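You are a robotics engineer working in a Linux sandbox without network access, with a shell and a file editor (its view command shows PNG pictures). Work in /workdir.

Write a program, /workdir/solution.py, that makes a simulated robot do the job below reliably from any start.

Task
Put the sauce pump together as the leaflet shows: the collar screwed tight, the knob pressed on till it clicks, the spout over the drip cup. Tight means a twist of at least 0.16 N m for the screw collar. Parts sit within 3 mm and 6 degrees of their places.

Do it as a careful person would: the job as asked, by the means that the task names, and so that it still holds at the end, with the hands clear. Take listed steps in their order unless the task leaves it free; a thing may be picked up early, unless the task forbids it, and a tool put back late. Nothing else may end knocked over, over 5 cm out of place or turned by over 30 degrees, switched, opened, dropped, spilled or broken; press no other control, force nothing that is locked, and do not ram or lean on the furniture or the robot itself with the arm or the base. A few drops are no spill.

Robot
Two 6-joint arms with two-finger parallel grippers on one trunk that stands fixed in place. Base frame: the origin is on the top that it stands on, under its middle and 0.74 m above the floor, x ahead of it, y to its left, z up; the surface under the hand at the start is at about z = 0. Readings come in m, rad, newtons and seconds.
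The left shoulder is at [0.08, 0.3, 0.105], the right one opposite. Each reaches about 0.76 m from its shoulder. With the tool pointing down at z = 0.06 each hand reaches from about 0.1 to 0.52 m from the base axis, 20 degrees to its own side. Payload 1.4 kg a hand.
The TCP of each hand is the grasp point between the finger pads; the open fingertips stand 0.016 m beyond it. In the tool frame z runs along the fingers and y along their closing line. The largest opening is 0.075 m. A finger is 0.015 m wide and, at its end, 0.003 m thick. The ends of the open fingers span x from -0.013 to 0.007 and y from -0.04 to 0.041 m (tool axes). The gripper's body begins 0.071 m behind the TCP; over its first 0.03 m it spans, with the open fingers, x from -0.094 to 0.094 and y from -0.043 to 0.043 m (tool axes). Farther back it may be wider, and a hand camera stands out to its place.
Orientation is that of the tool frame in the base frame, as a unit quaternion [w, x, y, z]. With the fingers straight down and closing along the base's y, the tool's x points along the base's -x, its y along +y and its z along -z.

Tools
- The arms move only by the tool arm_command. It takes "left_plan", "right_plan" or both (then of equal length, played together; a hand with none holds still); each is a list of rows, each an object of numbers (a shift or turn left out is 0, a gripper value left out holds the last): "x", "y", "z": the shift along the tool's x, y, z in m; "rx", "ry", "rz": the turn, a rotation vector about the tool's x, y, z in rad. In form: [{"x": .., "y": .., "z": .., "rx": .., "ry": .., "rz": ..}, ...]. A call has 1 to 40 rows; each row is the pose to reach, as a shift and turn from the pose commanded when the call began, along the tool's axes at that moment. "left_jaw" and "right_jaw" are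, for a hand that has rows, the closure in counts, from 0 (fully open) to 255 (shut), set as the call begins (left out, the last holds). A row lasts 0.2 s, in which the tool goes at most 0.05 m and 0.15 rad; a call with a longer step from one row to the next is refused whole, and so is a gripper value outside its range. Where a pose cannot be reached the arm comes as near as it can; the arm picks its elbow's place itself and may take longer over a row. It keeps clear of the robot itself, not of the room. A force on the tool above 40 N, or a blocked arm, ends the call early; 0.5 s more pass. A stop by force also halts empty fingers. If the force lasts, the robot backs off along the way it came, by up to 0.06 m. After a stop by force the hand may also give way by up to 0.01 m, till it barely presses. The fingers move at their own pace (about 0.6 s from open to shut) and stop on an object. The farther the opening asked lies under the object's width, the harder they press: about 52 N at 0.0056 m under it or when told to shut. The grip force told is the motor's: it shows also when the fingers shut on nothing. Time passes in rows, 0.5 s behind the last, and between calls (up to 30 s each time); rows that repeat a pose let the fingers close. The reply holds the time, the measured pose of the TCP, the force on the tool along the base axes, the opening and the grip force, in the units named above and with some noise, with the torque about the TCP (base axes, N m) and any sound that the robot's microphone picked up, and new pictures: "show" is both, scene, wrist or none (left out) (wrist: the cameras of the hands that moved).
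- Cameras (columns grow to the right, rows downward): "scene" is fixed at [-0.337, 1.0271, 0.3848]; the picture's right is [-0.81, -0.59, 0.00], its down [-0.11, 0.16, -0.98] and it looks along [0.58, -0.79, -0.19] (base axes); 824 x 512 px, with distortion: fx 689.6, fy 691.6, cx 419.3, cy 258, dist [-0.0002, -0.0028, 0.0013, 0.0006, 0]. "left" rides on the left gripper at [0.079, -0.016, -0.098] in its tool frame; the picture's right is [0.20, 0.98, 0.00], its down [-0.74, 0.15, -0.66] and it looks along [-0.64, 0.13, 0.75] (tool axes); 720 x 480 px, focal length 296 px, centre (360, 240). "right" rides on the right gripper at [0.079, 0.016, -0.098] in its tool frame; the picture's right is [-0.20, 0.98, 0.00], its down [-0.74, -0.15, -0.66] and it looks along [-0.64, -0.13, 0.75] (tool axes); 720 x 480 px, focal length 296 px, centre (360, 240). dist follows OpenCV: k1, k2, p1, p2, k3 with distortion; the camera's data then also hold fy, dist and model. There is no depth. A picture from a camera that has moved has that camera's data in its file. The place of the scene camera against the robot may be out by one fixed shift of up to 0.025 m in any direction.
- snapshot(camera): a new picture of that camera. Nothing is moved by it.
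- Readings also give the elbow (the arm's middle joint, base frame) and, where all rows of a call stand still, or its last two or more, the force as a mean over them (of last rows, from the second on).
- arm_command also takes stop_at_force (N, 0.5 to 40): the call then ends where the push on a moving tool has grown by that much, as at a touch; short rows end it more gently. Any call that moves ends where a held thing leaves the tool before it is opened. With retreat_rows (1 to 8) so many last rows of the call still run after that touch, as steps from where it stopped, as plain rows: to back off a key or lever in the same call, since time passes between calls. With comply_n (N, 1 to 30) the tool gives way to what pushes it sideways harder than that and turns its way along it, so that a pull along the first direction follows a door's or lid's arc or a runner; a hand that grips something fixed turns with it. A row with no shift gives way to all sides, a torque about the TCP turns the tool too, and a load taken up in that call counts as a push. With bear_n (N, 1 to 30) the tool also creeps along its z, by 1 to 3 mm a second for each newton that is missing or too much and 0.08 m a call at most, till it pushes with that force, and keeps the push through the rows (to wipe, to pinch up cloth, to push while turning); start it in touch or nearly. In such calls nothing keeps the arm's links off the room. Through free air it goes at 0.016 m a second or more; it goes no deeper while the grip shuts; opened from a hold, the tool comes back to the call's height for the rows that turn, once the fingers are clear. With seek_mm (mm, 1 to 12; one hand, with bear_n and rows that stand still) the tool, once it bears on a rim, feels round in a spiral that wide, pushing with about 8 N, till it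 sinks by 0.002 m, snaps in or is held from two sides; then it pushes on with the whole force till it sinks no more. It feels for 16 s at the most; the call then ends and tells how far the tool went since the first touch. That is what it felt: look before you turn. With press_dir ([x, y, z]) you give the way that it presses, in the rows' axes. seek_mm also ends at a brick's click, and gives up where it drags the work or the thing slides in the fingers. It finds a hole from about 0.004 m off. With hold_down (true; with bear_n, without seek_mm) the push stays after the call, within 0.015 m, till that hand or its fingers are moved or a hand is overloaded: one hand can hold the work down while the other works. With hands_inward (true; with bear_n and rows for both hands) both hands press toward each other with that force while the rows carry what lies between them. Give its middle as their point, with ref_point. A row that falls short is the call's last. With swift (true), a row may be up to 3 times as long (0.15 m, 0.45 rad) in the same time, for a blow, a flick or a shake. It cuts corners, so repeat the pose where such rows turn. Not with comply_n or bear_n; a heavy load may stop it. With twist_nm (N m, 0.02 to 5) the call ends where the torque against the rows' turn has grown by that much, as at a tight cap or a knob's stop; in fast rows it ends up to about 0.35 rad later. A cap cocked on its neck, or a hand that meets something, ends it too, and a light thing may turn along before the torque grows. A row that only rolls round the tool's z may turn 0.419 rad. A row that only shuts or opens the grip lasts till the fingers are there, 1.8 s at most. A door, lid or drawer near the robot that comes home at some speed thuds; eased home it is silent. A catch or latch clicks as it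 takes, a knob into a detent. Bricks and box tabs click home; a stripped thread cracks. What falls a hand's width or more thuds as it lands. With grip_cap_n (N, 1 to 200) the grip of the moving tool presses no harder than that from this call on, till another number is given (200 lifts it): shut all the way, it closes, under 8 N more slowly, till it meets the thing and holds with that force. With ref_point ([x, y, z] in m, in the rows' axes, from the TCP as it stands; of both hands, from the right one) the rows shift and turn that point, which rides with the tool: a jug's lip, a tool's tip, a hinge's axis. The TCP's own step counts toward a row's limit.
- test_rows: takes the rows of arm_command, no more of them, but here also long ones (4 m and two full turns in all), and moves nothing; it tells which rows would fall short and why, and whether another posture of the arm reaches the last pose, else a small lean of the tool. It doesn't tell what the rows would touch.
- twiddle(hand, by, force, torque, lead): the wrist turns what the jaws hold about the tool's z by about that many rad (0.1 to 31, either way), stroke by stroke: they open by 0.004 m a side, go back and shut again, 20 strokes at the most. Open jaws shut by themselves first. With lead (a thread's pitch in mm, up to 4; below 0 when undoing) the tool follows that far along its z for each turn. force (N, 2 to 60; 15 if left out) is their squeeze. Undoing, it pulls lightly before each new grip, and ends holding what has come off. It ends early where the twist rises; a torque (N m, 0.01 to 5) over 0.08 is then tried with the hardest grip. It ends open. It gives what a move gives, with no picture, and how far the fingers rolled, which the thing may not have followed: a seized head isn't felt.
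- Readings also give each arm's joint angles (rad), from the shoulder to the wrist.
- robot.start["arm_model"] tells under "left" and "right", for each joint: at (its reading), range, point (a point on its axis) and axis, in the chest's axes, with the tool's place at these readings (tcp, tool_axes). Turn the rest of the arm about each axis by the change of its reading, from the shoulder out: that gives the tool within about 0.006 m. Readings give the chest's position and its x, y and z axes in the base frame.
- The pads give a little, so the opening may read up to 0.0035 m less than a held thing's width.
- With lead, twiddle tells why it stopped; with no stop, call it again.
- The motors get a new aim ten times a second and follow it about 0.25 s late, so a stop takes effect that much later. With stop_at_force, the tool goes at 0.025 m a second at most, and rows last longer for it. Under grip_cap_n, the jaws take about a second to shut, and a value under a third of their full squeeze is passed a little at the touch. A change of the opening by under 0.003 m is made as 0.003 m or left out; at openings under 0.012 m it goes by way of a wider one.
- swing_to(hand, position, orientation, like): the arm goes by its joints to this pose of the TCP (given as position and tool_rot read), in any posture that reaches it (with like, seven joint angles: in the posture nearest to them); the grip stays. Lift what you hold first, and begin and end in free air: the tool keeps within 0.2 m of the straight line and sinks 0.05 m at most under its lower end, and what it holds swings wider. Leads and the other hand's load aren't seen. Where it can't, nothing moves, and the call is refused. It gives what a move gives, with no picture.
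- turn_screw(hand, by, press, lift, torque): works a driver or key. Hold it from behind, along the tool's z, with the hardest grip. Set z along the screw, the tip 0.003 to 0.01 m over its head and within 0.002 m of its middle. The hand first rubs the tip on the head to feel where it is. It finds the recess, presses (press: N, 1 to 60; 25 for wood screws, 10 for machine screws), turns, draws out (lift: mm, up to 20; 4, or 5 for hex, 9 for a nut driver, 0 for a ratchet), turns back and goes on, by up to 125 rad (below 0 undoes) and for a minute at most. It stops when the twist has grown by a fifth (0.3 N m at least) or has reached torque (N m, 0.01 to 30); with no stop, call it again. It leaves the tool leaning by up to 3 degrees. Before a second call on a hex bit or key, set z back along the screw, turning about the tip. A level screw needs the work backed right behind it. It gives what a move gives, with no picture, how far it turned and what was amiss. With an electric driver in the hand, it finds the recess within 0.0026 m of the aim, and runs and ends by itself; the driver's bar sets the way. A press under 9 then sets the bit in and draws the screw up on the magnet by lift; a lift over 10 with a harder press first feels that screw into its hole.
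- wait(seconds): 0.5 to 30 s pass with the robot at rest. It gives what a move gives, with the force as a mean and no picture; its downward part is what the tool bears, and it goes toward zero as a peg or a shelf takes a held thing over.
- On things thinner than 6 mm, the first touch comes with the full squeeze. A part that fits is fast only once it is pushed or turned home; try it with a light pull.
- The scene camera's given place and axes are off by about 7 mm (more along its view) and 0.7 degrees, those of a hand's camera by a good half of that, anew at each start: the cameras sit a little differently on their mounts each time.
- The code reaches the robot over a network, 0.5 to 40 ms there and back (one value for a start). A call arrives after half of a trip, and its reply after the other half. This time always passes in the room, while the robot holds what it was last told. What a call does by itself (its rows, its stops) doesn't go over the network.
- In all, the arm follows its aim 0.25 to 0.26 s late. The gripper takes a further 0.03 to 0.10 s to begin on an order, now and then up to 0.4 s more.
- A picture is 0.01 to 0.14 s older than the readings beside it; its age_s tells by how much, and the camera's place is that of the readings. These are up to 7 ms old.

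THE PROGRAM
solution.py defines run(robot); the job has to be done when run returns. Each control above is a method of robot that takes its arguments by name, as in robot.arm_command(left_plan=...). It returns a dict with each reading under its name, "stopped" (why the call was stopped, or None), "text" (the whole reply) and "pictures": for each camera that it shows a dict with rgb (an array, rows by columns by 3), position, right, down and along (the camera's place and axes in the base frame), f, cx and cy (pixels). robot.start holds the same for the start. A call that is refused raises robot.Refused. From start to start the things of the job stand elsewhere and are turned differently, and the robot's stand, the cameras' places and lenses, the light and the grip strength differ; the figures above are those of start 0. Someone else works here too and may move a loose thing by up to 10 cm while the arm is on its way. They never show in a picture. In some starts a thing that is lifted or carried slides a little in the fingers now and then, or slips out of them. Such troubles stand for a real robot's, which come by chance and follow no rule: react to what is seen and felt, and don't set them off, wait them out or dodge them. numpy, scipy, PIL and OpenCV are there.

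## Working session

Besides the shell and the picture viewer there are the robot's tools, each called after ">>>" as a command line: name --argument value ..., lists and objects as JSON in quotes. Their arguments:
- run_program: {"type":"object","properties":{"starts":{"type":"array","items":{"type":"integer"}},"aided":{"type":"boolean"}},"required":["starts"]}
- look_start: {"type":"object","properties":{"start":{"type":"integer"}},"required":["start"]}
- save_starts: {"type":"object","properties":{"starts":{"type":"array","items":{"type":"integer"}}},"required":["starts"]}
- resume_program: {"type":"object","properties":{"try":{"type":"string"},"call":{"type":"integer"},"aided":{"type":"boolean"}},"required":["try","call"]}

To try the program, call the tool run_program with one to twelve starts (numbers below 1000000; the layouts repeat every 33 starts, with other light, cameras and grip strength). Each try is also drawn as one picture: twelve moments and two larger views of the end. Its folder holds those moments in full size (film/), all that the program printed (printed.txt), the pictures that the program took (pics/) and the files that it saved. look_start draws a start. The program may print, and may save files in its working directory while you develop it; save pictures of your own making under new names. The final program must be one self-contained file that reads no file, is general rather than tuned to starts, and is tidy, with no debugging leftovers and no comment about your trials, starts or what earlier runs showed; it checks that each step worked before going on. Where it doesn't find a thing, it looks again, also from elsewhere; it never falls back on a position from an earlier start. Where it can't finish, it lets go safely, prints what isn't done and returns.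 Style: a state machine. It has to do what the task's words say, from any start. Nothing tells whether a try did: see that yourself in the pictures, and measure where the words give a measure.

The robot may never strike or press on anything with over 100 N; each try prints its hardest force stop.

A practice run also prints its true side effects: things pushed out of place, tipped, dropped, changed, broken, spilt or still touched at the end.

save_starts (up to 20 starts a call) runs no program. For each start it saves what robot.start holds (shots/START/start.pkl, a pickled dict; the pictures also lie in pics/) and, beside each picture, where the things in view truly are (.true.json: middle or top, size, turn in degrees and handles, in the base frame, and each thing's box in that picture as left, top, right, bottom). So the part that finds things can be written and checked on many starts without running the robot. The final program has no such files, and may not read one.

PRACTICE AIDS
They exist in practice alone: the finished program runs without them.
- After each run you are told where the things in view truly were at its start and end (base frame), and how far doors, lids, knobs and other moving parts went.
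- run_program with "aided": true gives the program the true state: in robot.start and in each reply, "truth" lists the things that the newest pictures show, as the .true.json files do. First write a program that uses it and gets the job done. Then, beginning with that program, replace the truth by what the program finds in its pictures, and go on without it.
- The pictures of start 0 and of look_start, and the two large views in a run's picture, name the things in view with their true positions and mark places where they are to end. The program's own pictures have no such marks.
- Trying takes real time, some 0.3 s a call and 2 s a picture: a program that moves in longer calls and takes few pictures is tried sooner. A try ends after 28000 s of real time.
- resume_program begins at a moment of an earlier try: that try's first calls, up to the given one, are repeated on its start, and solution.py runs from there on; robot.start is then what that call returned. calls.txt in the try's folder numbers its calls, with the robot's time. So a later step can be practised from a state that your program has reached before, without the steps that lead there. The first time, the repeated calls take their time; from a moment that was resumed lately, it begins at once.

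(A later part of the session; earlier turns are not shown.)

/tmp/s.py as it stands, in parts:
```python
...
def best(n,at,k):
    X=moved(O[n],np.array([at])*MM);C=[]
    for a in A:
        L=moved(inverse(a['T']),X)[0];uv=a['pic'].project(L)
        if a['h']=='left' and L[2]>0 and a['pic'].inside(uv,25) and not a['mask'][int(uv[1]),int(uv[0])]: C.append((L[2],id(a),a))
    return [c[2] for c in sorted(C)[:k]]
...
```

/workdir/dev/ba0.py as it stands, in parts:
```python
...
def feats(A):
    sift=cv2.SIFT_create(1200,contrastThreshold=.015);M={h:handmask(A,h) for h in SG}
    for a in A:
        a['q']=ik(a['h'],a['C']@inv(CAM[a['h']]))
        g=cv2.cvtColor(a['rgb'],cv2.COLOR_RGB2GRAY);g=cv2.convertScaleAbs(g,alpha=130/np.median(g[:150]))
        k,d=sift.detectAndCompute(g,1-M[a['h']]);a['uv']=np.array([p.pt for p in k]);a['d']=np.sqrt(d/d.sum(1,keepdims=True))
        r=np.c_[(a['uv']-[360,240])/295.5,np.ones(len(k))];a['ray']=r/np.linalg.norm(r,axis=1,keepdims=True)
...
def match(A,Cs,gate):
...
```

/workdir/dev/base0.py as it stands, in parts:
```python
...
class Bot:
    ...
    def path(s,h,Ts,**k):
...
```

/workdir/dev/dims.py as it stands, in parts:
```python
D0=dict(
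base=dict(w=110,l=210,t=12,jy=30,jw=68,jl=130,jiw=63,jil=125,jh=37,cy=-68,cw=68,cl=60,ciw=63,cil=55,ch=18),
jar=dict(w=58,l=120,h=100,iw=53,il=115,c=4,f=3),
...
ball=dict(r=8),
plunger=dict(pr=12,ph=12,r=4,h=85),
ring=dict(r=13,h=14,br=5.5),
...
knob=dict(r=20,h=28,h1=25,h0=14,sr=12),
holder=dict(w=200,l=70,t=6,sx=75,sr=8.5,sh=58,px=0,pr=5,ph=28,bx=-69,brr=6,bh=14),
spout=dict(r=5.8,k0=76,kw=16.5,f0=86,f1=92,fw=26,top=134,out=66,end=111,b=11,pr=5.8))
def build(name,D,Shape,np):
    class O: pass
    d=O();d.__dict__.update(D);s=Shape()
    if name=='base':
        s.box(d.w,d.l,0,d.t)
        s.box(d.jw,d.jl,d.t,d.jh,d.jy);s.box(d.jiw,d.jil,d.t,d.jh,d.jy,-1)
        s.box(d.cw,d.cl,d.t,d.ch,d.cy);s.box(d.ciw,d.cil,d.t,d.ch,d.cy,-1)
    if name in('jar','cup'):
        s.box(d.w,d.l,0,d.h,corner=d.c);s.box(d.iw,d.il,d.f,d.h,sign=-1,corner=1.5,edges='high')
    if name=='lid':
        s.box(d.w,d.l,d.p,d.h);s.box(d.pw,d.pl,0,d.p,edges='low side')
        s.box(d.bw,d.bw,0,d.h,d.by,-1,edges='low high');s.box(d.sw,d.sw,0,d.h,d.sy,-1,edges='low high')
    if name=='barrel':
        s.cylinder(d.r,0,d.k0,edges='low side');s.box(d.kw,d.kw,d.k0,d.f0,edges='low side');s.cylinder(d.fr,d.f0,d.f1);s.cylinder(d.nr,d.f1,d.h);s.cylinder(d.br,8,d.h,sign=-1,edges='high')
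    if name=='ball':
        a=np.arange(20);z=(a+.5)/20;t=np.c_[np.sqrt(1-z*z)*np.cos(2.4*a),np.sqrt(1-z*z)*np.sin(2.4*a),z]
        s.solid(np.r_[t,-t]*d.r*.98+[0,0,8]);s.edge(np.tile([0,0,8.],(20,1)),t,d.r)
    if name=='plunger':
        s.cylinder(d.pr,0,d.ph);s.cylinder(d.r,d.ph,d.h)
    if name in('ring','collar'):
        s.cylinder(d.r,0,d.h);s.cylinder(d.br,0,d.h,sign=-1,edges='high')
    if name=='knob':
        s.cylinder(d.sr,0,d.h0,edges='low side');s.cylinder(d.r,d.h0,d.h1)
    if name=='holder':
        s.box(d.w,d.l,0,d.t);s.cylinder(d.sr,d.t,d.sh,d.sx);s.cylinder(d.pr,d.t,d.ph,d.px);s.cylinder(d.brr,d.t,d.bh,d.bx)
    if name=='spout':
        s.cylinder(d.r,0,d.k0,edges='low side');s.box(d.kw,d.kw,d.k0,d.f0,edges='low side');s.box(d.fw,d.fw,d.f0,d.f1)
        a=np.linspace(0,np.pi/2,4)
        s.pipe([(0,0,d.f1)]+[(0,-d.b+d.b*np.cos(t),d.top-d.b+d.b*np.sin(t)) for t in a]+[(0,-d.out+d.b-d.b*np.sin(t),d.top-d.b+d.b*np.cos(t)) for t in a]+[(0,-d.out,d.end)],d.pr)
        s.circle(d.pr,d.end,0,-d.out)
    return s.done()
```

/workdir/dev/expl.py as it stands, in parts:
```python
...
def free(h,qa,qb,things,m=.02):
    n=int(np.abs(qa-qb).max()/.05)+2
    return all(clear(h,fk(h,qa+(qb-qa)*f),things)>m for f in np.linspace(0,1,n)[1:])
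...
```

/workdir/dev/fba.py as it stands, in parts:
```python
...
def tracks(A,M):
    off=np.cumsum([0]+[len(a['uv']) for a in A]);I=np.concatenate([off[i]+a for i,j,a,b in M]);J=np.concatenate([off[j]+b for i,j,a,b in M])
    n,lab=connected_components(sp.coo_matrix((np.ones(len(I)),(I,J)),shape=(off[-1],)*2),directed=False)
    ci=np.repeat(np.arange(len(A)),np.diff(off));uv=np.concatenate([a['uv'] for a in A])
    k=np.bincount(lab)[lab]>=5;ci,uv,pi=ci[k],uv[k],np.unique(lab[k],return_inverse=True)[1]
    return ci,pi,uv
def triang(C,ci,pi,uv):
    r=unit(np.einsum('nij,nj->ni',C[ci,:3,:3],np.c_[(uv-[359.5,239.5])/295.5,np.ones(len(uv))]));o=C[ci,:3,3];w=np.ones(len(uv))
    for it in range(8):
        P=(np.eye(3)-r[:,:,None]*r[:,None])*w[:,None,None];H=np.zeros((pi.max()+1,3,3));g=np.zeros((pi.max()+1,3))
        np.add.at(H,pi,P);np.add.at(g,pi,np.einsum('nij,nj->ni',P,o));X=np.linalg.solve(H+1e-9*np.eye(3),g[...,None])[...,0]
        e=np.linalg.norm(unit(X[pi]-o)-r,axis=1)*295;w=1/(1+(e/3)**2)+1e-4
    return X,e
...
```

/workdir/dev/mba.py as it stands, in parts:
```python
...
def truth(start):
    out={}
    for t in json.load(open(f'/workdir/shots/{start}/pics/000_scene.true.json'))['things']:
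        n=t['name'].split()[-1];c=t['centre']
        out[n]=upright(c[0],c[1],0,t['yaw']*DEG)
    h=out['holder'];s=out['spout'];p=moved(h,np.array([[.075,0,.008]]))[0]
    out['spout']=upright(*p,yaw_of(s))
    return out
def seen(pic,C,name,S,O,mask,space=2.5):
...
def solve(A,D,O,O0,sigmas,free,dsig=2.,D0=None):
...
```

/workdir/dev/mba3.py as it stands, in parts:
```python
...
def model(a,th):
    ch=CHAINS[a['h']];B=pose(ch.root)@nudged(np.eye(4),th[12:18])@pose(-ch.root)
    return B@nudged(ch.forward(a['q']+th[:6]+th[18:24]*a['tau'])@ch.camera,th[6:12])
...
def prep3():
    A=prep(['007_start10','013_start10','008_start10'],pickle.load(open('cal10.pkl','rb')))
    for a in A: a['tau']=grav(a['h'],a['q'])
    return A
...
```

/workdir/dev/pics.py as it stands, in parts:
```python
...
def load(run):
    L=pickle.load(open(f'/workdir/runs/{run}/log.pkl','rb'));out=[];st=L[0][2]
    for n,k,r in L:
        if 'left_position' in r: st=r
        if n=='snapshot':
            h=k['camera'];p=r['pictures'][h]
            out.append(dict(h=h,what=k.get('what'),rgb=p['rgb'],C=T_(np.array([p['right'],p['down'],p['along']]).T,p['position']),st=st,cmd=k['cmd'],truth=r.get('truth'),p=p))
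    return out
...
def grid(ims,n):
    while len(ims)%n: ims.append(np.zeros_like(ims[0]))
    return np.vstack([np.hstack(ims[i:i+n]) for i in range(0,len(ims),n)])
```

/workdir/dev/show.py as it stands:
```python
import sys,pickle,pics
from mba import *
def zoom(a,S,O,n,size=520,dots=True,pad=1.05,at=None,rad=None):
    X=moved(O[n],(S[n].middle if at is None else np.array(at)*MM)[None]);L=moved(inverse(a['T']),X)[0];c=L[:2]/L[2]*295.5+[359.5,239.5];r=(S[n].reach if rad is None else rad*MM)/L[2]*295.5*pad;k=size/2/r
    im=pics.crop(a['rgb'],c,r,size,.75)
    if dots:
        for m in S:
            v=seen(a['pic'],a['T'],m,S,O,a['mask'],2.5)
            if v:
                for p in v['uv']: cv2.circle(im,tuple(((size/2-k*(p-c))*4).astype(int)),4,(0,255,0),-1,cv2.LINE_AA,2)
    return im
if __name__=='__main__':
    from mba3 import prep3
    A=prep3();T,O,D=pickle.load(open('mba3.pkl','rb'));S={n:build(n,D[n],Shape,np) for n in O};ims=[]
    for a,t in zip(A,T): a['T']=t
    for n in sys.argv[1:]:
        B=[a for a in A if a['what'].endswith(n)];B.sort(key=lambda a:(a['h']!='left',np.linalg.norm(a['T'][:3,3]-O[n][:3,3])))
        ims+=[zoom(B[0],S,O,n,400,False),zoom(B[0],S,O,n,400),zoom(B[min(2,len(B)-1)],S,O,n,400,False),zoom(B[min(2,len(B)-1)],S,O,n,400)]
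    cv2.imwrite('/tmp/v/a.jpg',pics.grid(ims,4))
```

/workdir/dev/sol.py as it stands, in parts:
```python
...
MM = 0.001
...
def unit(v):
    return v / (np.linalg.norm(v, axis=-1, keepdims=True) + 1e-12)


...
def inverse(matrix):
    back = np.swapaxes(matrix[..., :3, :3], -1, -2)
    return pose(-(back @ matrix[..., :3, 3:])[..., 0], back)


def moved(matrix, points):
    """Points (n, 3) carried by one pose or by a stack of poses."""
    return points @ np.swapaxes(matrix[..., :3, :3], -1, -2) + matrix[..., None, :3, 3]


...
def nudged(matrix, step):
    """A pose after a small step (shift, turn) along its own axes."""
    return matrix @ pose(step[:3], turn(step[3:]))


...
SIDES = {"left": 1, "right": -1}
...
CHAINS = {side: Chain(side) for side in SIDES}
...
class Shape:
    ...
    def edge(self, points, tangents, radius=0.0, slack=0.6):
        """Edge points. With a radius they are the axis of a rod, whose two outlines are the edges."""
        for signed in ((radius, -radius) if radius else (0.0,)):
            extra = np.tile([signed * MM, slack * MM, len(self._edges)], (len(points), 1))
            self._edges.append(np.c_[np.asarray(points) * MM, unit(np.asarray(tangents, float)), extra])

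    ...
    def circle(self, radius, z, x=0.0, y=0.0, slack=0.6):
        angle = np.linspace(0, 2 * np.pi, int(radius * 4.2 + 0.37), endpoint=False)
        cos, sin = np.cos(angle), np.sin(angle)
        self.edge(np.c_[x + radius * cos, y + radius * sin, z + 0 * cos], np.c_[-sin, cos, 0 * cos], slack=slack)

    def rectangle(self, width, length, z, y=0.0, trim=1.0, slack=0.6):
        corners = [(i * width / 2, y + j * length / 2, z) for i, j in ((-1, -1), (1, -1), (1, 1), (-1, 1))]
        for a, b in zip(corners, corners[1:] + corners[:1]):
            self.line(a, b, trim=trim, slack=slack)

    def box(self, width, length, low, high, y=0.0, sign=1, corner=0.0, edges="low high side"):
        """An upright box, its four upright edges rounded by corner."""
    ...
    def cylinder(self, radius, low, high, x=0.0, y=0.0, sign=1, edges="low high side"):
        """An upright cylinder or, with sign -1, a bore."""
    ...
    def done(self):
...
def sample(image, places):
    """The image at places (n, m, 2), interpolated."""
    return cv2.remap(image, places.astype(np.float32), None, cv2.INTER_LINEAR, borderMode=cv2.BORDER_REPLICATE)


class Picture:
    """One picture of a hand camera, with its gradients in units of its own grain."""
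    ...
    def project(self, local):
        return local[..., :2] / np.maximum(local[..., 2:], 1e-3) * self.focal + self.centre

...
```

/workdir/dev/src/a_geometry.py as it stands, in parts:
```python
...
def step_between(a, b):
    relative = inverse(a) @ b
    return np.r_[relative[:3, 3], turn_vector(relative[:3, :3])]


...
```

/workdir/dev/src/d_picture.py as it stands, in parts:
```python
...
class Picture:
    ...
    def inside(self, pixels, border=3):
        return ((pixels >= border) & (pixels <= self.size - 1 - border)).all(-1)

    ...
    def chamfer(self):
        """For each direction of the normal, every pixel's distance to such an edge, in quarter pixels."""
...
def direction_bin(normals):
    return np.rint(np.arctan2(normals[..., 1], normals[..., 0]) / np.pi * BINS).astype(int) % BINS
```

View /tmp/v/a.jpg

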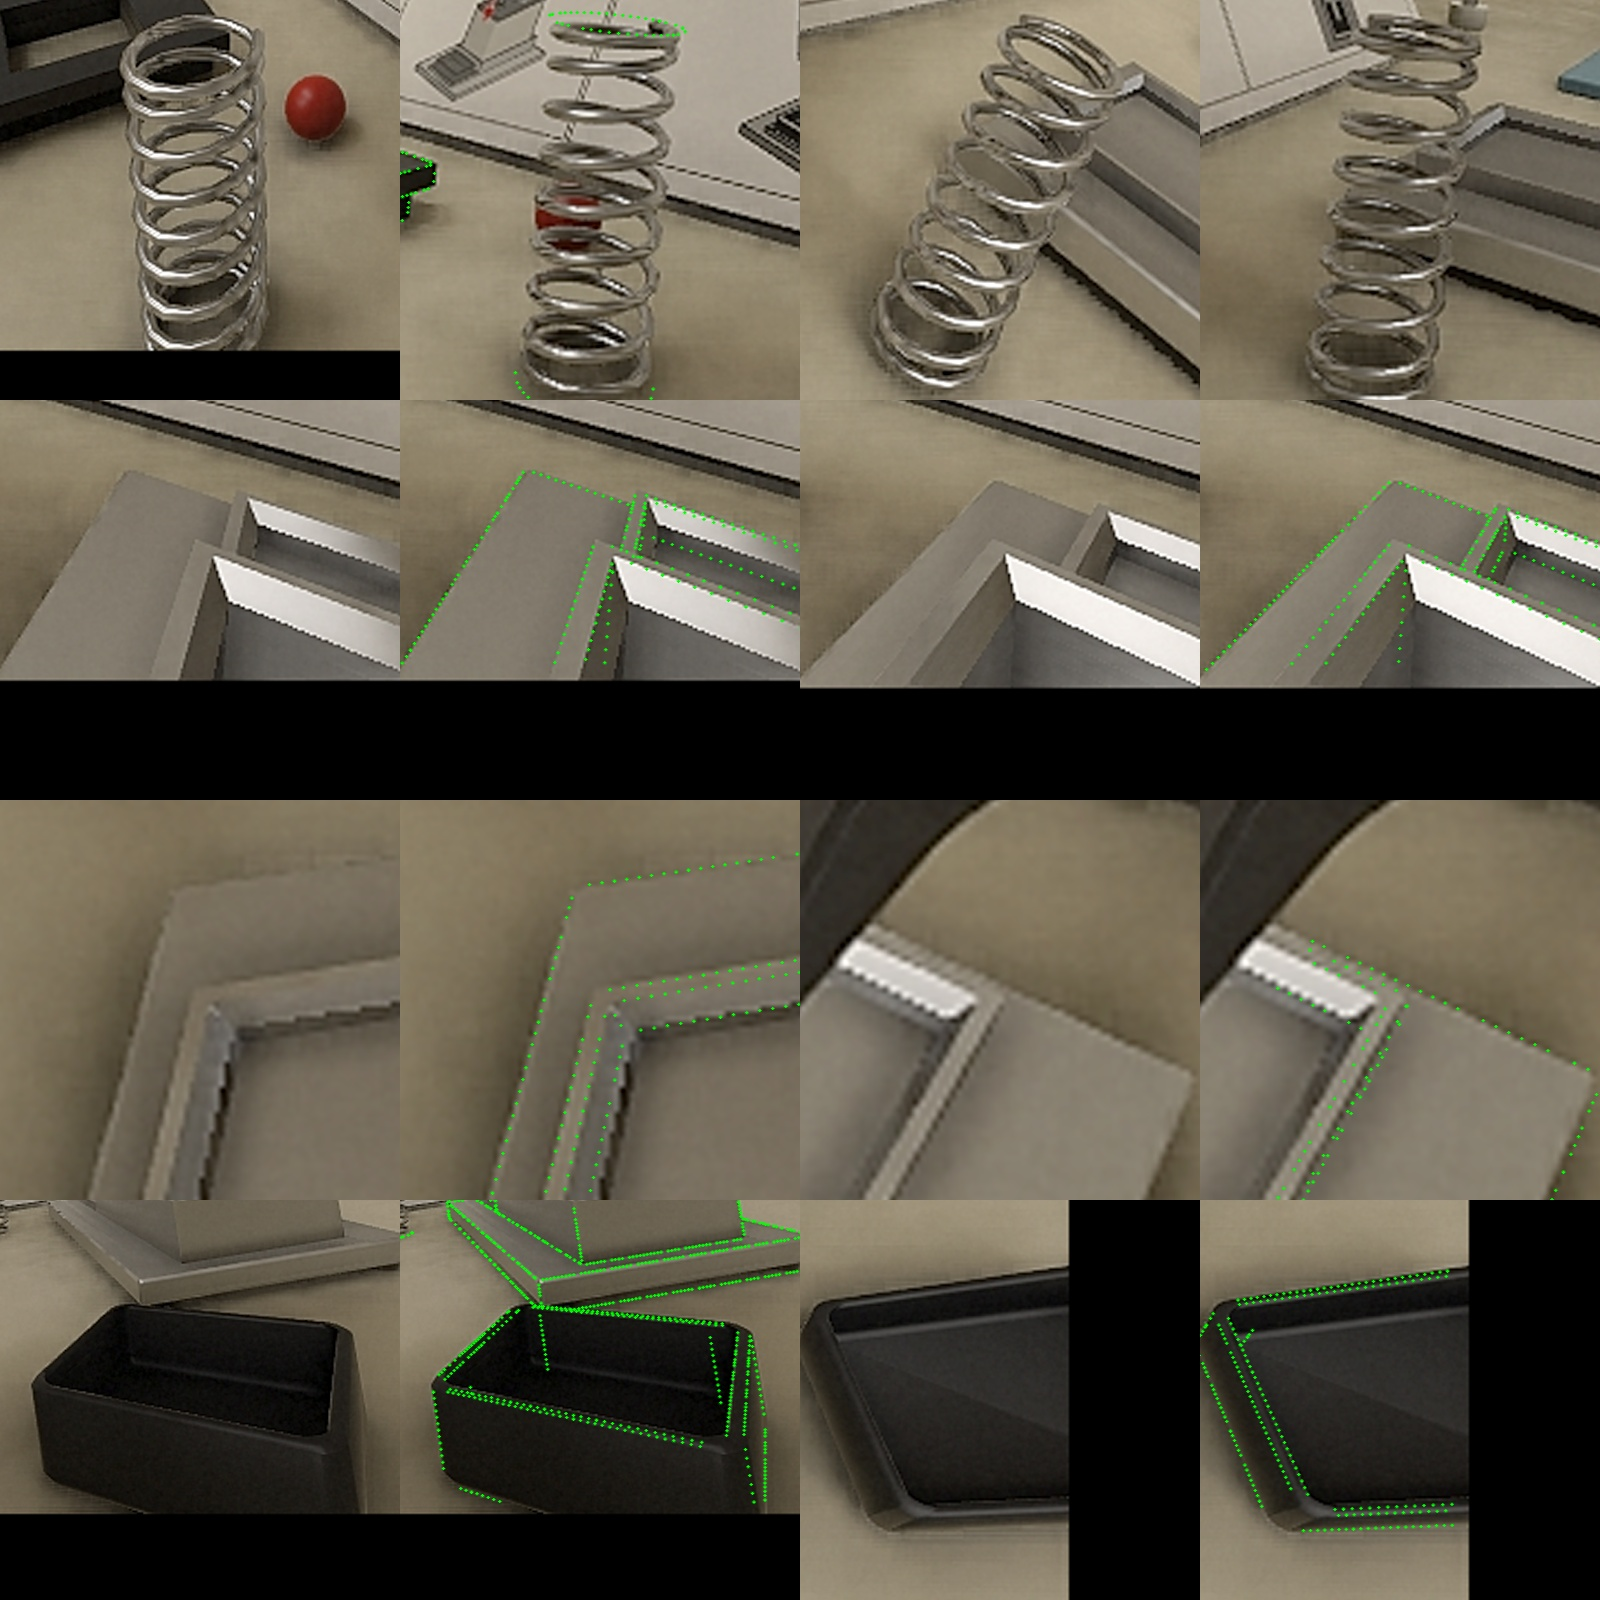

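```bash
cd /workdir/dev; python - <<'E'
s=open('dims.py').read()
s=s.replace("s.box(d.jw,d.jl,d.t,d.jh,d.jy);s.box(d.jiw,d.jil,d.t,d.jh,d.jy,-1)","s.box(d.jw,d.jl,d.t,d.jh,d.jy);s.box(d.jiw-2,d.jil-2,d.t,d.jh,d.jy,-1,edges='');s.rectangle(d.jiw,d.jil,d.jh,d.jy);s.rectangle(d.jbw,d.jbl,d.jh-d.jd,d.jy,slack=2.5);s.rectangle(d.jbw,d.jbl,d.t,d.jy)")
s=s.replace("s.box(d.cw,d.cl,d.t,d.ch,d.cy);s.box(d.ciw,d.cil,d.t,d.ch,d.cy,-1)","s.box(d.cw,d.cl,d.t,d.ch,d.cy);s.box(d.ciw-2,d.cil-2,d.t,d.ch,d.cy,-1,edges='');s.rectangle(d.ciw,d.cil,d.ch,d.cy);s.rectangle(d.cbw,d.cbl,d.ch-d.cd,d.cy,slack=2.5)")
s=s.replace("jy=30,jw=68,jl=130,jiw=63,jil=125,jh=37,cy=-68,cw=68,cl=60,ciw=63,cil=55,ch=18","jy=30,jw=68,jl=130,jiw=64,jil=126,jbw=60,jbl=122,jd=4,jh=37,cy=-68,cw=68,cl=60,ciw=64,cil=56,cbw=60,cbl=52,cd=4,ch=18")
s=s.replace("s.cylinder(d.sr,d.t,d.sh,d.sx);s.cylinder(d.pr,d.t,d.ph,d.px);s.cylinder(d.brr,d.t,d.bh,d.bx)","s.cylinder(d.sr,d.t,d.sh,d.sx,d.sy);s.cylinder(d.pr,d.t,d.ph,d.px,d.py);s.cylinder(d.brr,d.t,d.bh,d.bx,d.by)").replace("sx=75,sr=8.5,sh=58,px=0,pr=5,ph=28,bx=-69,brr=6,bh=14","sx=75,sy=10,sr=10,sh=58,px=0,py=0,pr=6,ph=28,bx=-70,by=0,brr=6,bh=14")
s=s.replace("s.cylinder(d.pr,0,d.ph);s.cylinder(d.r,d.ph,d.h)","s.cylinder(d.pr,0,d.ph);s.cylinder(d.r,d.ph,d.h1,edges='low side');s.cylinder(d.tr,d.h1,d.h,edges='high')").replace("pr=12,ph=12,r=4,h=85","pr=11.7,ph=13.5,r=5,h1=82,tr=3.5,h=85")
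s=s.replace("spout=dict(","spring=dict(R=10,r=1.1,n=8,ph=0,z0=1.2,z1=60.8,e0=1.2,e1=60.8),\nfinger=dict(f0=6.5,f1=5,b8=-6,b0=-14,b20=-33,b40=-56,o8=3,ok=5.5,zk=-2,o40=20,o60=25,x8=4,xk=5,x40=6,zt=11,xt=0),\nspout=dict(")
s=s.replace("    return s.done()","""    if name=='spring':
        s.cylinder(.5,30,31,edges='')
        t=np.linspace(0,1,300);a=d.ph/10+2*np.pi*d.n*t;P=np.c_[d.R*np.cos(a),d.R*np.sin(a),d.z0+(d.z1-d.z0)*t];s.edge(P,np.gradient(P,axis=0),d.r,slack=2)
        a=np.arange(40)*np.pi/20
        for z in(d.e0,d.e1): s.edge(np.c_[d.R*np.cos(a),d.R*np.sin(a),z+0*a],np.c_[-np.sin(a),np.cos(a),0*a],d.r,slack=2)
        s.done();s.reach=34;s.reach=.034;return s
    return s.done()""")
open('dims.py','w').write(s)
E
cat > fing.py <<'E'
import pickle,pics,glob
from sol import *
from scipy.optimize import least_squares
np.set_printoptions(precision=1,suppress=True,linewidth=190)
A=[]
for s in range(32):
    st=pickle.load(open(f'/workdir/shots/{s}/start.pkl','rb'))
    for h in SIDES: A.append((2*s+(h=='right'),h,st[h+'_opening'],Picture(st['pictures'][h])))
for i,s in enumerate((10,0,3)):
    for a in pics.load(f'008_start{s}'):
        if a['what']=='jaw': A.append((2*s+(a['h']=='right'),a['h'],a['st'][a['h']+'_opening'],Picture(a['p'])))
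# vertices (x, y beyond the inner face, z)
V=np.array([[-4,0,11],[-8,0,6],[-22,0,-10],[-50,0,-36],[3,3,11],[5,5.5,-2],[6,20,-40],[6,25,-52],[0,0,12],[0,3,12.]]);V0=V.copy()
E=[(0,1),(1,2),(2,3),(4,5),(5,6),(6,7)]
def pts(V):
    P=[];T=[]
    for a,b in E:
        t=np.linspace(.12,.88,12)[:,None];P.append(V[a]+t*(V[b]-V[a]));T.append(np.tile(unit(V[b]-V[a]),(12,1)))
    return np.concatenate(P)*MM,np.concatenate(T)
def px(V,m,a):
    P,T=pts(V);C=inverse(nudged(CHAINS[a[1]].camera,m));P=np.r_[P+[0,a[2]/2,0],(P+[0,a[2]/2,0])*[1,-1,1]];T=np.r_[T,T*[1,-1,1]]
    u=a[3].project(moved(C,P));t=unit(a[3].project(moved(C,P+T*1e-4))-u);ok=np.ones(len(u),bool)
    if a[2]<.04: ok[:36]=ok[72:108]=False
    return u,t[:,::-1]*[1,-1],ok
def dark(a,u,n,reach):
    g=cv2.GaussianBlur(np.log(a[3].rgb.astype(np.float32).mean(2)+15),(0,0),.7);o=np.arange(-reach,reach+.01,.25)
    p=sample(g,u[:,None]+o[:,None]*n[:,None]);d=np.gradient(p,axis=1);side=np.sign((np.r_[[1]*36,[-1]*36,[-1]*36,[1]*36]*n[:,0])+1e-9)*-1
    d*=side[:,None];k=d.argmax(1);return o[k],d.max(1)>.03
M=np.zeros((64,6));free=np.ones(V.shape,bool);free[:4,1]=False;free[8:]=False
for it,reach in enumerate((16,14,10,6,4,3,2,2)):
    N=64*6+free.sum();H=np.zeros((N,N));g=np.zeros(N);R=[]
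    for a in A:
        u,n,ok=px(V,M[a[0]],a);r,good=dark(a,u,n,reach);ok&=good;J=[]
        for e in np.eye(6): J.append(((px(V,M[a[0]]+e*1e-5,a)[0]-u)*n).sum(1)/1e-5)
        for i,j in zip(*np.nonzero(free)):
            W=V.copy();W[i,j]+=.01;J.append(((px(W,M[a[0]],a)[0]-u)*n).sum(1)/.01)
        J=np.array(J).T;w=ok/(1+(r/(reach/3))**2);ix=np.r_[6*a[0]:6*a[0]+6,384:N];H[np.ix_(ix,ix)]+=(J.T*w)@J;g[ix]+=J.T@(w*r);R.append(r[ok])
    ps=np.r_[np.tile([.0015]*3+[.005]*3,64),[4]*free.sum()];x=np.linalg.solve(H+np.diag(ps**-2),g-np.r_[M.ravel(),(V-V0)[free]]/ps**2)
    M+=x[:384].reshape(64,6);V[free]+=x[384:];print(reach,np.percentile(np.abs(np.concatenate(R)),[50,90]))
print(V);print('sd',M.std(0)*1e3,'mean L',M[::2].mean(0)*1e3,'R',M[1::2].mean(0)*1e3,'\ns10',M[20:22]*1e3)
ims=[]
for a in (A[0],A[7],A[65],A[71]):
    im=cv2.resize(((a[3].rgb[150:420,70:650,::-1]/255.)**.5*255).astype(np.uint8),None,fx=1.3,fy=1.3)
    for p in px(V,M[a[0]],a)[0]: cv2.circle(im,tuple(((p-[70,150]+.5)*1.3).astype(int)),1,(0,255,0),-1)
    ims.append(im)
cv2.imwrite('/tmp/v/b.jpg',pics.grid(ims,2))
E
OMP_NUM_THREADS=1 python fing.py
```

```text
16 [ 5.  11.5]
14 [0.8 2.8]
10 [0.5 1.2]
6 [0.2 1. ]
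4 [0.2 1. ]
3 [0.2 0.8]
2 [0.2 0.8]
2 [0.2 0.8]
[[ -5.7   0.   12.6]
 [-10.    0.    7.9]
 [-16.6   0.    0.3]
 [-43.8   0.  -40.2]
 [  7.1   2.8  11.1]
 [  8.    6.6 -14.2]
 [  9.1  20.1 -49. ]
 [  6.1  24.2 -52.8]
 [  0.    0.   12. ]
 [  0.    3.   12. ]]
sd [2.  2.  4.5 3.3 3.7 6. ] mean L [ 0.4  0.  -0.7  0.7 -1.  -5. ] R [0.  0.1 0.8 0.8 0.8 4.2] 
s10 [[ 0.2  0.5  2.1 -7.6 -2.8 -1. ]
 [ 0.6 -0.3  2.6  4.2 12.4  4.4]]
```

```bash
cd /workdir/dev; cat > mba4.py <<'E'
from mba3 import *
A=prep3();T,O,_=pickle.load(open('mba3.pkl','rb'));TH=pickle.load(open('th10.pkl','rb'));D=copy.deepcopy(D0);O0=truth(10)
for a,t in zip(A,T): a['T']=t;a['T0']=model(a,TH[a['h']])
O['spring']=O0['spring'].copy();O0['spout']=O['spout'].copy();best=[]
B=[a for a in A if a['what'].endswith('spring')]
for n in (7,7.5,8,8.5,9,-7,-7.5,-8,-8.5,-9):
    for ph in range(0,63,5):
        S={'spring':build('spring',{**D['spring'],'n':n,'ph':ph},Shape,np)};sc=[]
        for a in B:
            v=seen(a['pic'],a['T'],'spring',S,O,a['mask'])
            if v: uv=np.rint(v['uv']).astype(int);sc.append(np.exp(-(a['pic'].chamfer()[direction_bin(v['n']),uv[:,1],uv[:,0]]/4/1.2)**2/2).mean())
        best.append((round(np.mean(sc),3),n,ph))
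print(sorted(best)[-6:]);D['spring'].update(n=max(best)[1],ph=max(best)[2]);Dp=copy.deepcopy(D)
fixed={('lid','w'),('lid','l'),('lid','h'),('base','w'),('base','l'),('jar','h'),('jar','l'),('barrel','h'),('plunger','h'),('spring','n')}
S=solve(A,D,O,O0,(1.5,1.5,1.2,1,1,.8,.8,.7),lambda n,k:(n,k) not in fixed and k not in('c','f'),D0=Dp)
for n in D: print(n,{k:round(float(v),1) for k,v in D[n].items()})
print(step_between(O0['spring'],O['spring'])*1e3,moved(inverse(O['holder']),moved(O['spout'],np.array([[0,0,0],[0,0,.05]])))*1e3)
pickle.dump(([a['T'] for a in A],O,D),open('mba4.pkl','wb'))
E
OMP_NUM_THREADS=1 python mba4.py
```

```text
[(np.float64(0.363), 8, 25), (np.float64(0.364), 7, 5), (np.float64(0.365), 7, 0), (np.float64(0.366), 7.5, 40), (np.float64(0.368), 7.5, 50), (np.float64(0.374), 7.5, 45)]
{'base': (0.51, 0.46), 'jar': (0.57, 0.41), 'cup': (0.47, 0.56), 'lid': (0.69, 0.32), 'barrel': (0.62, 0.43), 'ball': (0.71, 0.38), 'plunger': (0.71, 0.33), 'ring': (0.66, 0.43), 'spout': (0.59, 0.5), 'collar': (0.71, 0.39), 'knob': (0.68, 0.47), 'holder': (0.71, 0.41), 'spring': (0.24, 0.6)}
base {'w': 110.0, 'l': 210.0, 't': 12.4, 'jy': 30.2, 'jw': 68.2, 'jl': 130.3, 'jiw': 64.2, 'jil': 126.2, 'jbw': 60.5, 'jbl': 122.4, 'jd': 3.4, 'jh': 37.0, 'cy': -66.6, 'cw': 68.0, 'cl': 60.2, 'ciw': 64.2, 'cil': 56.3, 'cbw': 60.2, 'cbl': 51.9, 'cd': 3.0, 'ch': 18.5}
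jar {'w': 57.7, 'l': 120.0, 'h': 100.0, 'iw': 52.9, 'il': 115.0, 'c': 4.0, 'f': 3.0}
cup {'w': 57.3, 'l': 48.7, 'h': 19.9, 'iw': 53.4, 'il': 45.5, 'c': 4.0, 'f': 3.0}
lid {'w': 58.0, 'l': 120.0, 'h': 14.0, 'p': 8.0, 'pw': 50.0, 'pl': 111.9, 'by': 22.2, 'bw': 34.8, 'sy': -34.0, 'sw': 17.7}
barrel {'r': 15.5, 'k0': 76.1, 'kw': 33.2, 'f0': 86.3, 'f1': 92.3, 'fr': 23.9, 'nr': 15.5, 'h': 104.0, 'br': 12.3}
ball {'r': 7.6}
plunger {'pr': 11.8, 'ph': 13.3, 'r': 4.9, 'h1': 82.0, 'tr': 3.4, 'h': 85.0}
ring {'r': 12.8, 'h': 12.8, 'br': 5.4}
collar {'r': 21.0, 'h': 17.3, 'br': 6.3}
knob {'r': 19.5, 'h': 28.0, 'h1': 24.4, 'h0': 14.6, 'sr': 11.9}
holder {'w': 200.2, 'l': 69.7, 't': 6.5, 'sx': 75.6, 'sy': 10.4, 'sr': 10.7, 'sh': 57.7, 'px': 0.1, 'py': 0.3, 'pr': 6.6, 'ph': 25.4, 'bx': -70.3, 'by': 0.3, 'brr': 6.6, 'bh': 14.6}
spring {'R': 10.3, 'r': 0.8, 'n': 7.5, 'ph': 45.5, 'z0': 1.3, 'z1': 60.2, 'e0': 2.6, 'e1': 59.7}
finger {'f0': 6.5, 'f1': 5.0, 'b8': -6.0, 'b0': -14.0, 'b20': -33.0, 'b40': -56.0, 'o8': 3.0, 'ok': 5.5, 'zk': -2.0, 'o40': 20.0, 'o60': 25.0, 'x8': 4.0, 'xk': 5.0, 'x40': 6.0, 'zt': 11.0, 'xt': 0.0}
spout {'r': 6.0, 'k0': 75.3, 'kw': 16.0, 'f0': 85.7, 'f1': 91.1, 'fw': 26.2, 'top': 131.7, 'out': 64.4, 'end': 110.9, 'b': 13.2, 'pr': 6.0}
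[ 0.39  0.88 -0.   -0.    0.01  0.07] [[74.68 10.85  8.62]
 [75.45  9.19 58.59]]
```

```bash
cd /workdir/dev; cat > /tmp/s.py <<'E'
import sys;sys.path.insert(0,'/workdir/dev')
from show import *
from mba3 import prep3
A=prep3();T,O,D=pickle.load(open('mba4.pkl','rb'));S={n:build(n,D[n],Shape,np) for n in O};ims=[]
for a,t in zip(A,T): a['T']=t
S['spring'].middle=np.array([0,0,.031])
B=[a for a in A if a['what'].endswith('spring')];B.sort(key=lambda a:np.linalg.norm(a['T'][:3,3]-O['spring'][:3,3]))
ims+=[zoom(b,S,O,'spring',500,1,pad=1.15) for i,b in enumerate(B[1:4])]
b=cv2.imread('/tmp/v/b.jpg');cv2.imwrite('/tmp/v/a.jpg',np.vstack([pics.grid(ims,3),b[:,:1500]]));print('ok')
E
OMP_NUM_THREADS=2 python /tmp/s.py
```

```text
ok
```

View /tmp/v/a.jpg

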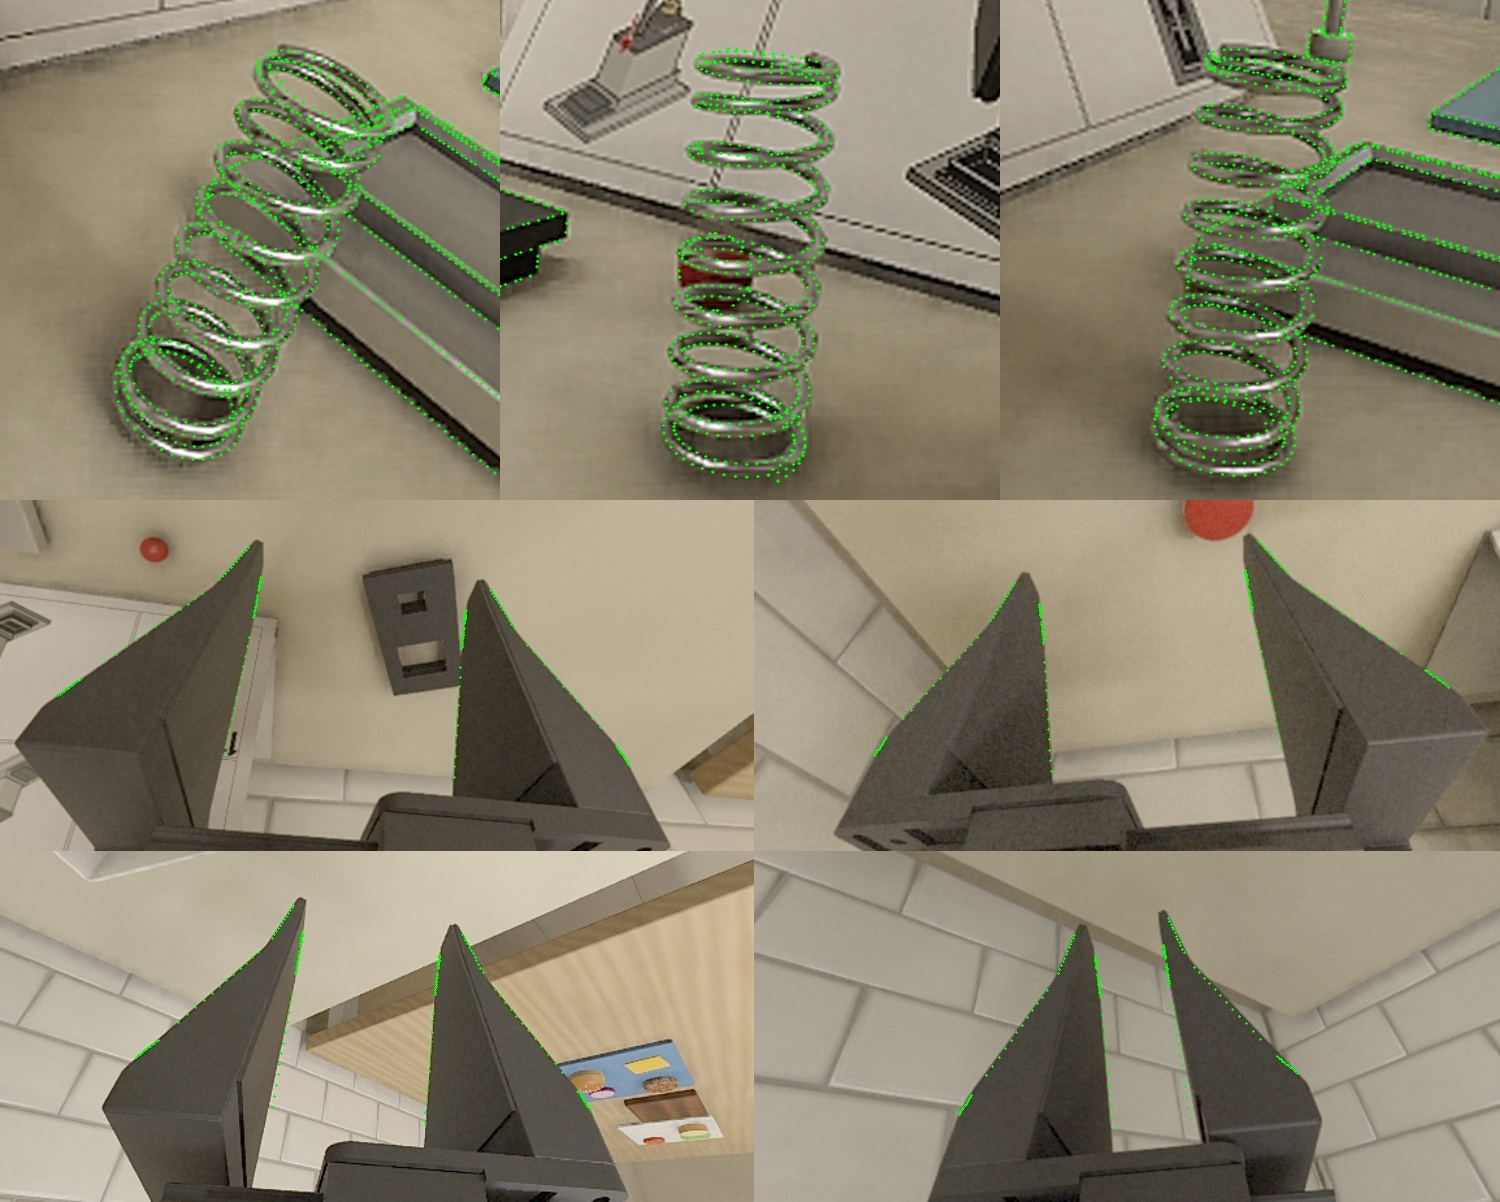

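```bash
cd /workdir/dev
python - <<'E'
import json,glob,collections
C=collections.defaultdict(lambda:collections.defaultdict(list))
for s in range(32):
    T={}
    for f in glob.glob(f'/workdir/shots/{s}/pics/*.true.json'):
        for t in json.load(open(f))['things']: T[t['name']]=t
    for n,t in T.items(): C[n][(t['tilt'],tuple(t['foot_top_z']),tuple(t['size']))].append(s)
for n in C: print(n,{k:(v if len(v)<9 else len(v)) for k,v in C[n].items()})
E
cat > /tmp/s.py <<'E'
import sys;sys.path.insert(0,'/workdir/dev')
from mba3 import *
A=prep3();T,O,D=pickle.load(open('mba4.pkl','rb'));L=truth(10)['leaflet']
for a,t in zip(A,T): a['T']=t
F=[a for a in A if a['what']in('fwd','roll')]
# orthographic views: table, and leaflet plane guess
xs=np.arange(-.25,.85,.0015);ys=np.arange(-.9,.9,.0015);G=np.stack(np.meshgrid(xs,ys,[0],indexing='ij'),-1)[:,:,0]
def mosaic(G,F):
    S=[]
    for a in F:
        l=moved(inverse(a['T']),G.reshape(-1,3)).reshape(G.shape);uv=a['pic'].project(l);ok=a['pic'].inside(uv)&(l[...,2]>.03)&(sample(a['mask'],uv)==0)
        S.append(np.where(ok[...,None],sample(a['rgb'],uv).astype(np.float16),np.float16(np.nan)))
    return (np.nan_to_num(np.nanmedian(np.array(S,np.float32),0)/255)**.7*255).astype(np.uint8)[...,::-1].copy()
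im=mosaic(G[::-1,::-1],F[::2])
for v in np.arange(-.8,.85,.1):
    cv2.putText(im,'%.1f'%v,(int((.9-v)/.0015)-12,12),0,.4,(0,0,255));cv2.putText(im,'%.1f'%v,(0,int((.85-v)/.0015)+4),0,.4,(0,0,255))
Fb=pickle.load(open('fba.pkl','rb'))
pts=[]
M=ba0.feats(A[:47]);M=ba0.match(A[:47],T[:47],1.);import fba
ci,pi,uv=fba.tracks(A[:47],M);X,e=fba.triang(np.array(T[:47]),ci,pi,uv-.25);l=moved(inverse(L),X);k=(np.abs(l[:,0])<.2)&(np.abs(l[:,1])<.1)&(l[:,2]>.01);l=l[k]
for i in range(5):
    c=np.polyfit(l[:,2],l[:,1],1);r=np.abs(np.polyval(c,l[:,2])-l[:,1]);l=l[r<np.percentile(r,75)]
print(c,len(l),np.degrees(np.arctan(c[0])));w=X[(X[:,0]>.7)&(X[:,2]>.02)];print('wall x',np.percentile(w[:,0],[10,50,75]));w=X[(X[:,1]<-.6)&(X[:,2]>.02)];print('wall y',np.percentile(w[:,1],[25,50,90]))
u,v=np.meshgrid(np.arange(-.24,.24,.0008),np.arange(.35,-.03,-.0008));an=np.arctan(c[0]);G=moved(L,np.stack([u,c[1]+v*np.sin(an),v*np.cos(an)],-1).reshape(-1,3)).reshape(u.shape+(3,))
im2=mosaic(G,[a for a in A if a['h']=='left'][::2])
for t in np.arange(-.2,.34,.05):
    cv2.putText(im2,'%.0f'%(t*1e3),(int((t+.24)/.0008)-8,12),0,.4,(0,0,255));cv2.putText(im2,'%.0f'%(t*1e3),(0,int((.35-t)/.0008)+4),0,.4,(0,0,255))
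out=np.zeros((im.shape[0]+im2.shape[0],1200,3),np.uint8);out[:im.shape[0]]=im[:,:1200];out[im.shape[0]:,:600]=im2[:,:600];cv2.imwrite('/tmp/v/a.jpg',out);print('ok')
E
OMP_NUM_THREADS=2 python /tmp/s.py 2>&1 | grep -v -i "warn\|return"
```

```text
pump base {(0, (0.0, 0.037), (0.11, 0.21, 0.037)): 32}
sauce jar {(0, (0.0, 0.1), (0.058, 0.12, 0.1)): 32}
drip cup {(0, (0.0, 0.02), (0.058, 0.05, 0.02)): 32}
pump lid {(0, (0.0, 0.014), (0.058, 0.12, 0.014)): 32}
pump barrel {(0, (0.0, 0.104), (0.048, 0.048, 0.104)): 31}
valve ball {(0, (0.0, 0.016), (0.016, 0.016, 0.016)): 24, (11, (-0.002, 0.018), (0.016, 0.016, 0.016)): [11], (33, (0.004, 0.028), (0.016, 0.016, 0.016)): [25]}
pump plunger {(0, (0.0, 0.085), (0.024, 0.024, 0.085)): 30}
portion ring {(0, (0.0, 0.014), (0.026, 0.026, 0.014)): 28}
pump spout {(2, (0.006, 0.149), (0.026, 0.087, 0.14)): 30, (2, (0.005, 0.149), (0.026, 0.087, 0.14)): [8, 20]}
screw collar {(0, (0.0, 0.018), (0.042, 0.042, 0.018)): 29}
pump knob {(0, (0.0, 0.028), (0.04, 0.04, 0.028)): 29}
drying holder {(0, (0.0, 0.058), (0.2, 0.07, 0.058)): 32}
leaflet {(0, (0.0, 0.265), (0.42, 0.193, 0.265)): 31}
pump spring {(0, (0.0, 0.062), (0.024, 0.024, 0.062)): 27, (90, (-0.003, 0.026), (0.024, 0.024, 0.062)): [22], (0, (0.008, 0.07), (0.024, 0.024, 0.062)): [31]}
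[ 0.59 -0.1 ] 22 30.337647579963452
wall x [0.74 0.74 0.74]
Traceback (most recent call last):
  File "/tmp/s.py", line 23, in <module>
    print(c,len(l),np.degrees(np.arctan(c[0])));w=X[(X[:,0]>.7)&(X[:,2]>.02)];print('wall x',np.percentile(w[:,0],[10,50,75]));w=X[(X[:,1]<-.6)&(X[:,2]>.02)];print('wall y',np.percentile(w[:,1],[25,50,90]))
                                                                                                                                                                             ~~~~~~~~~~~~~^^^^^^^^^^^^^^^^^^^
IndexError: index -1 is out of bounds for axis 0 with size 0
```

```bash
cd /workdir/dev; sed -i "s/;w=X\[(X\[:,1\]<-.6).*$//" /tmp/s.py; OMP_NUM_THREADS=2 python /tmp/s.py 2>&1 | grep -v -i "warn\|return" | tail -3
```

```text
[ 0.59 -0.1 ] 22 30.337647579963452
wall x [0.74 0.74 0.74]
ok
```

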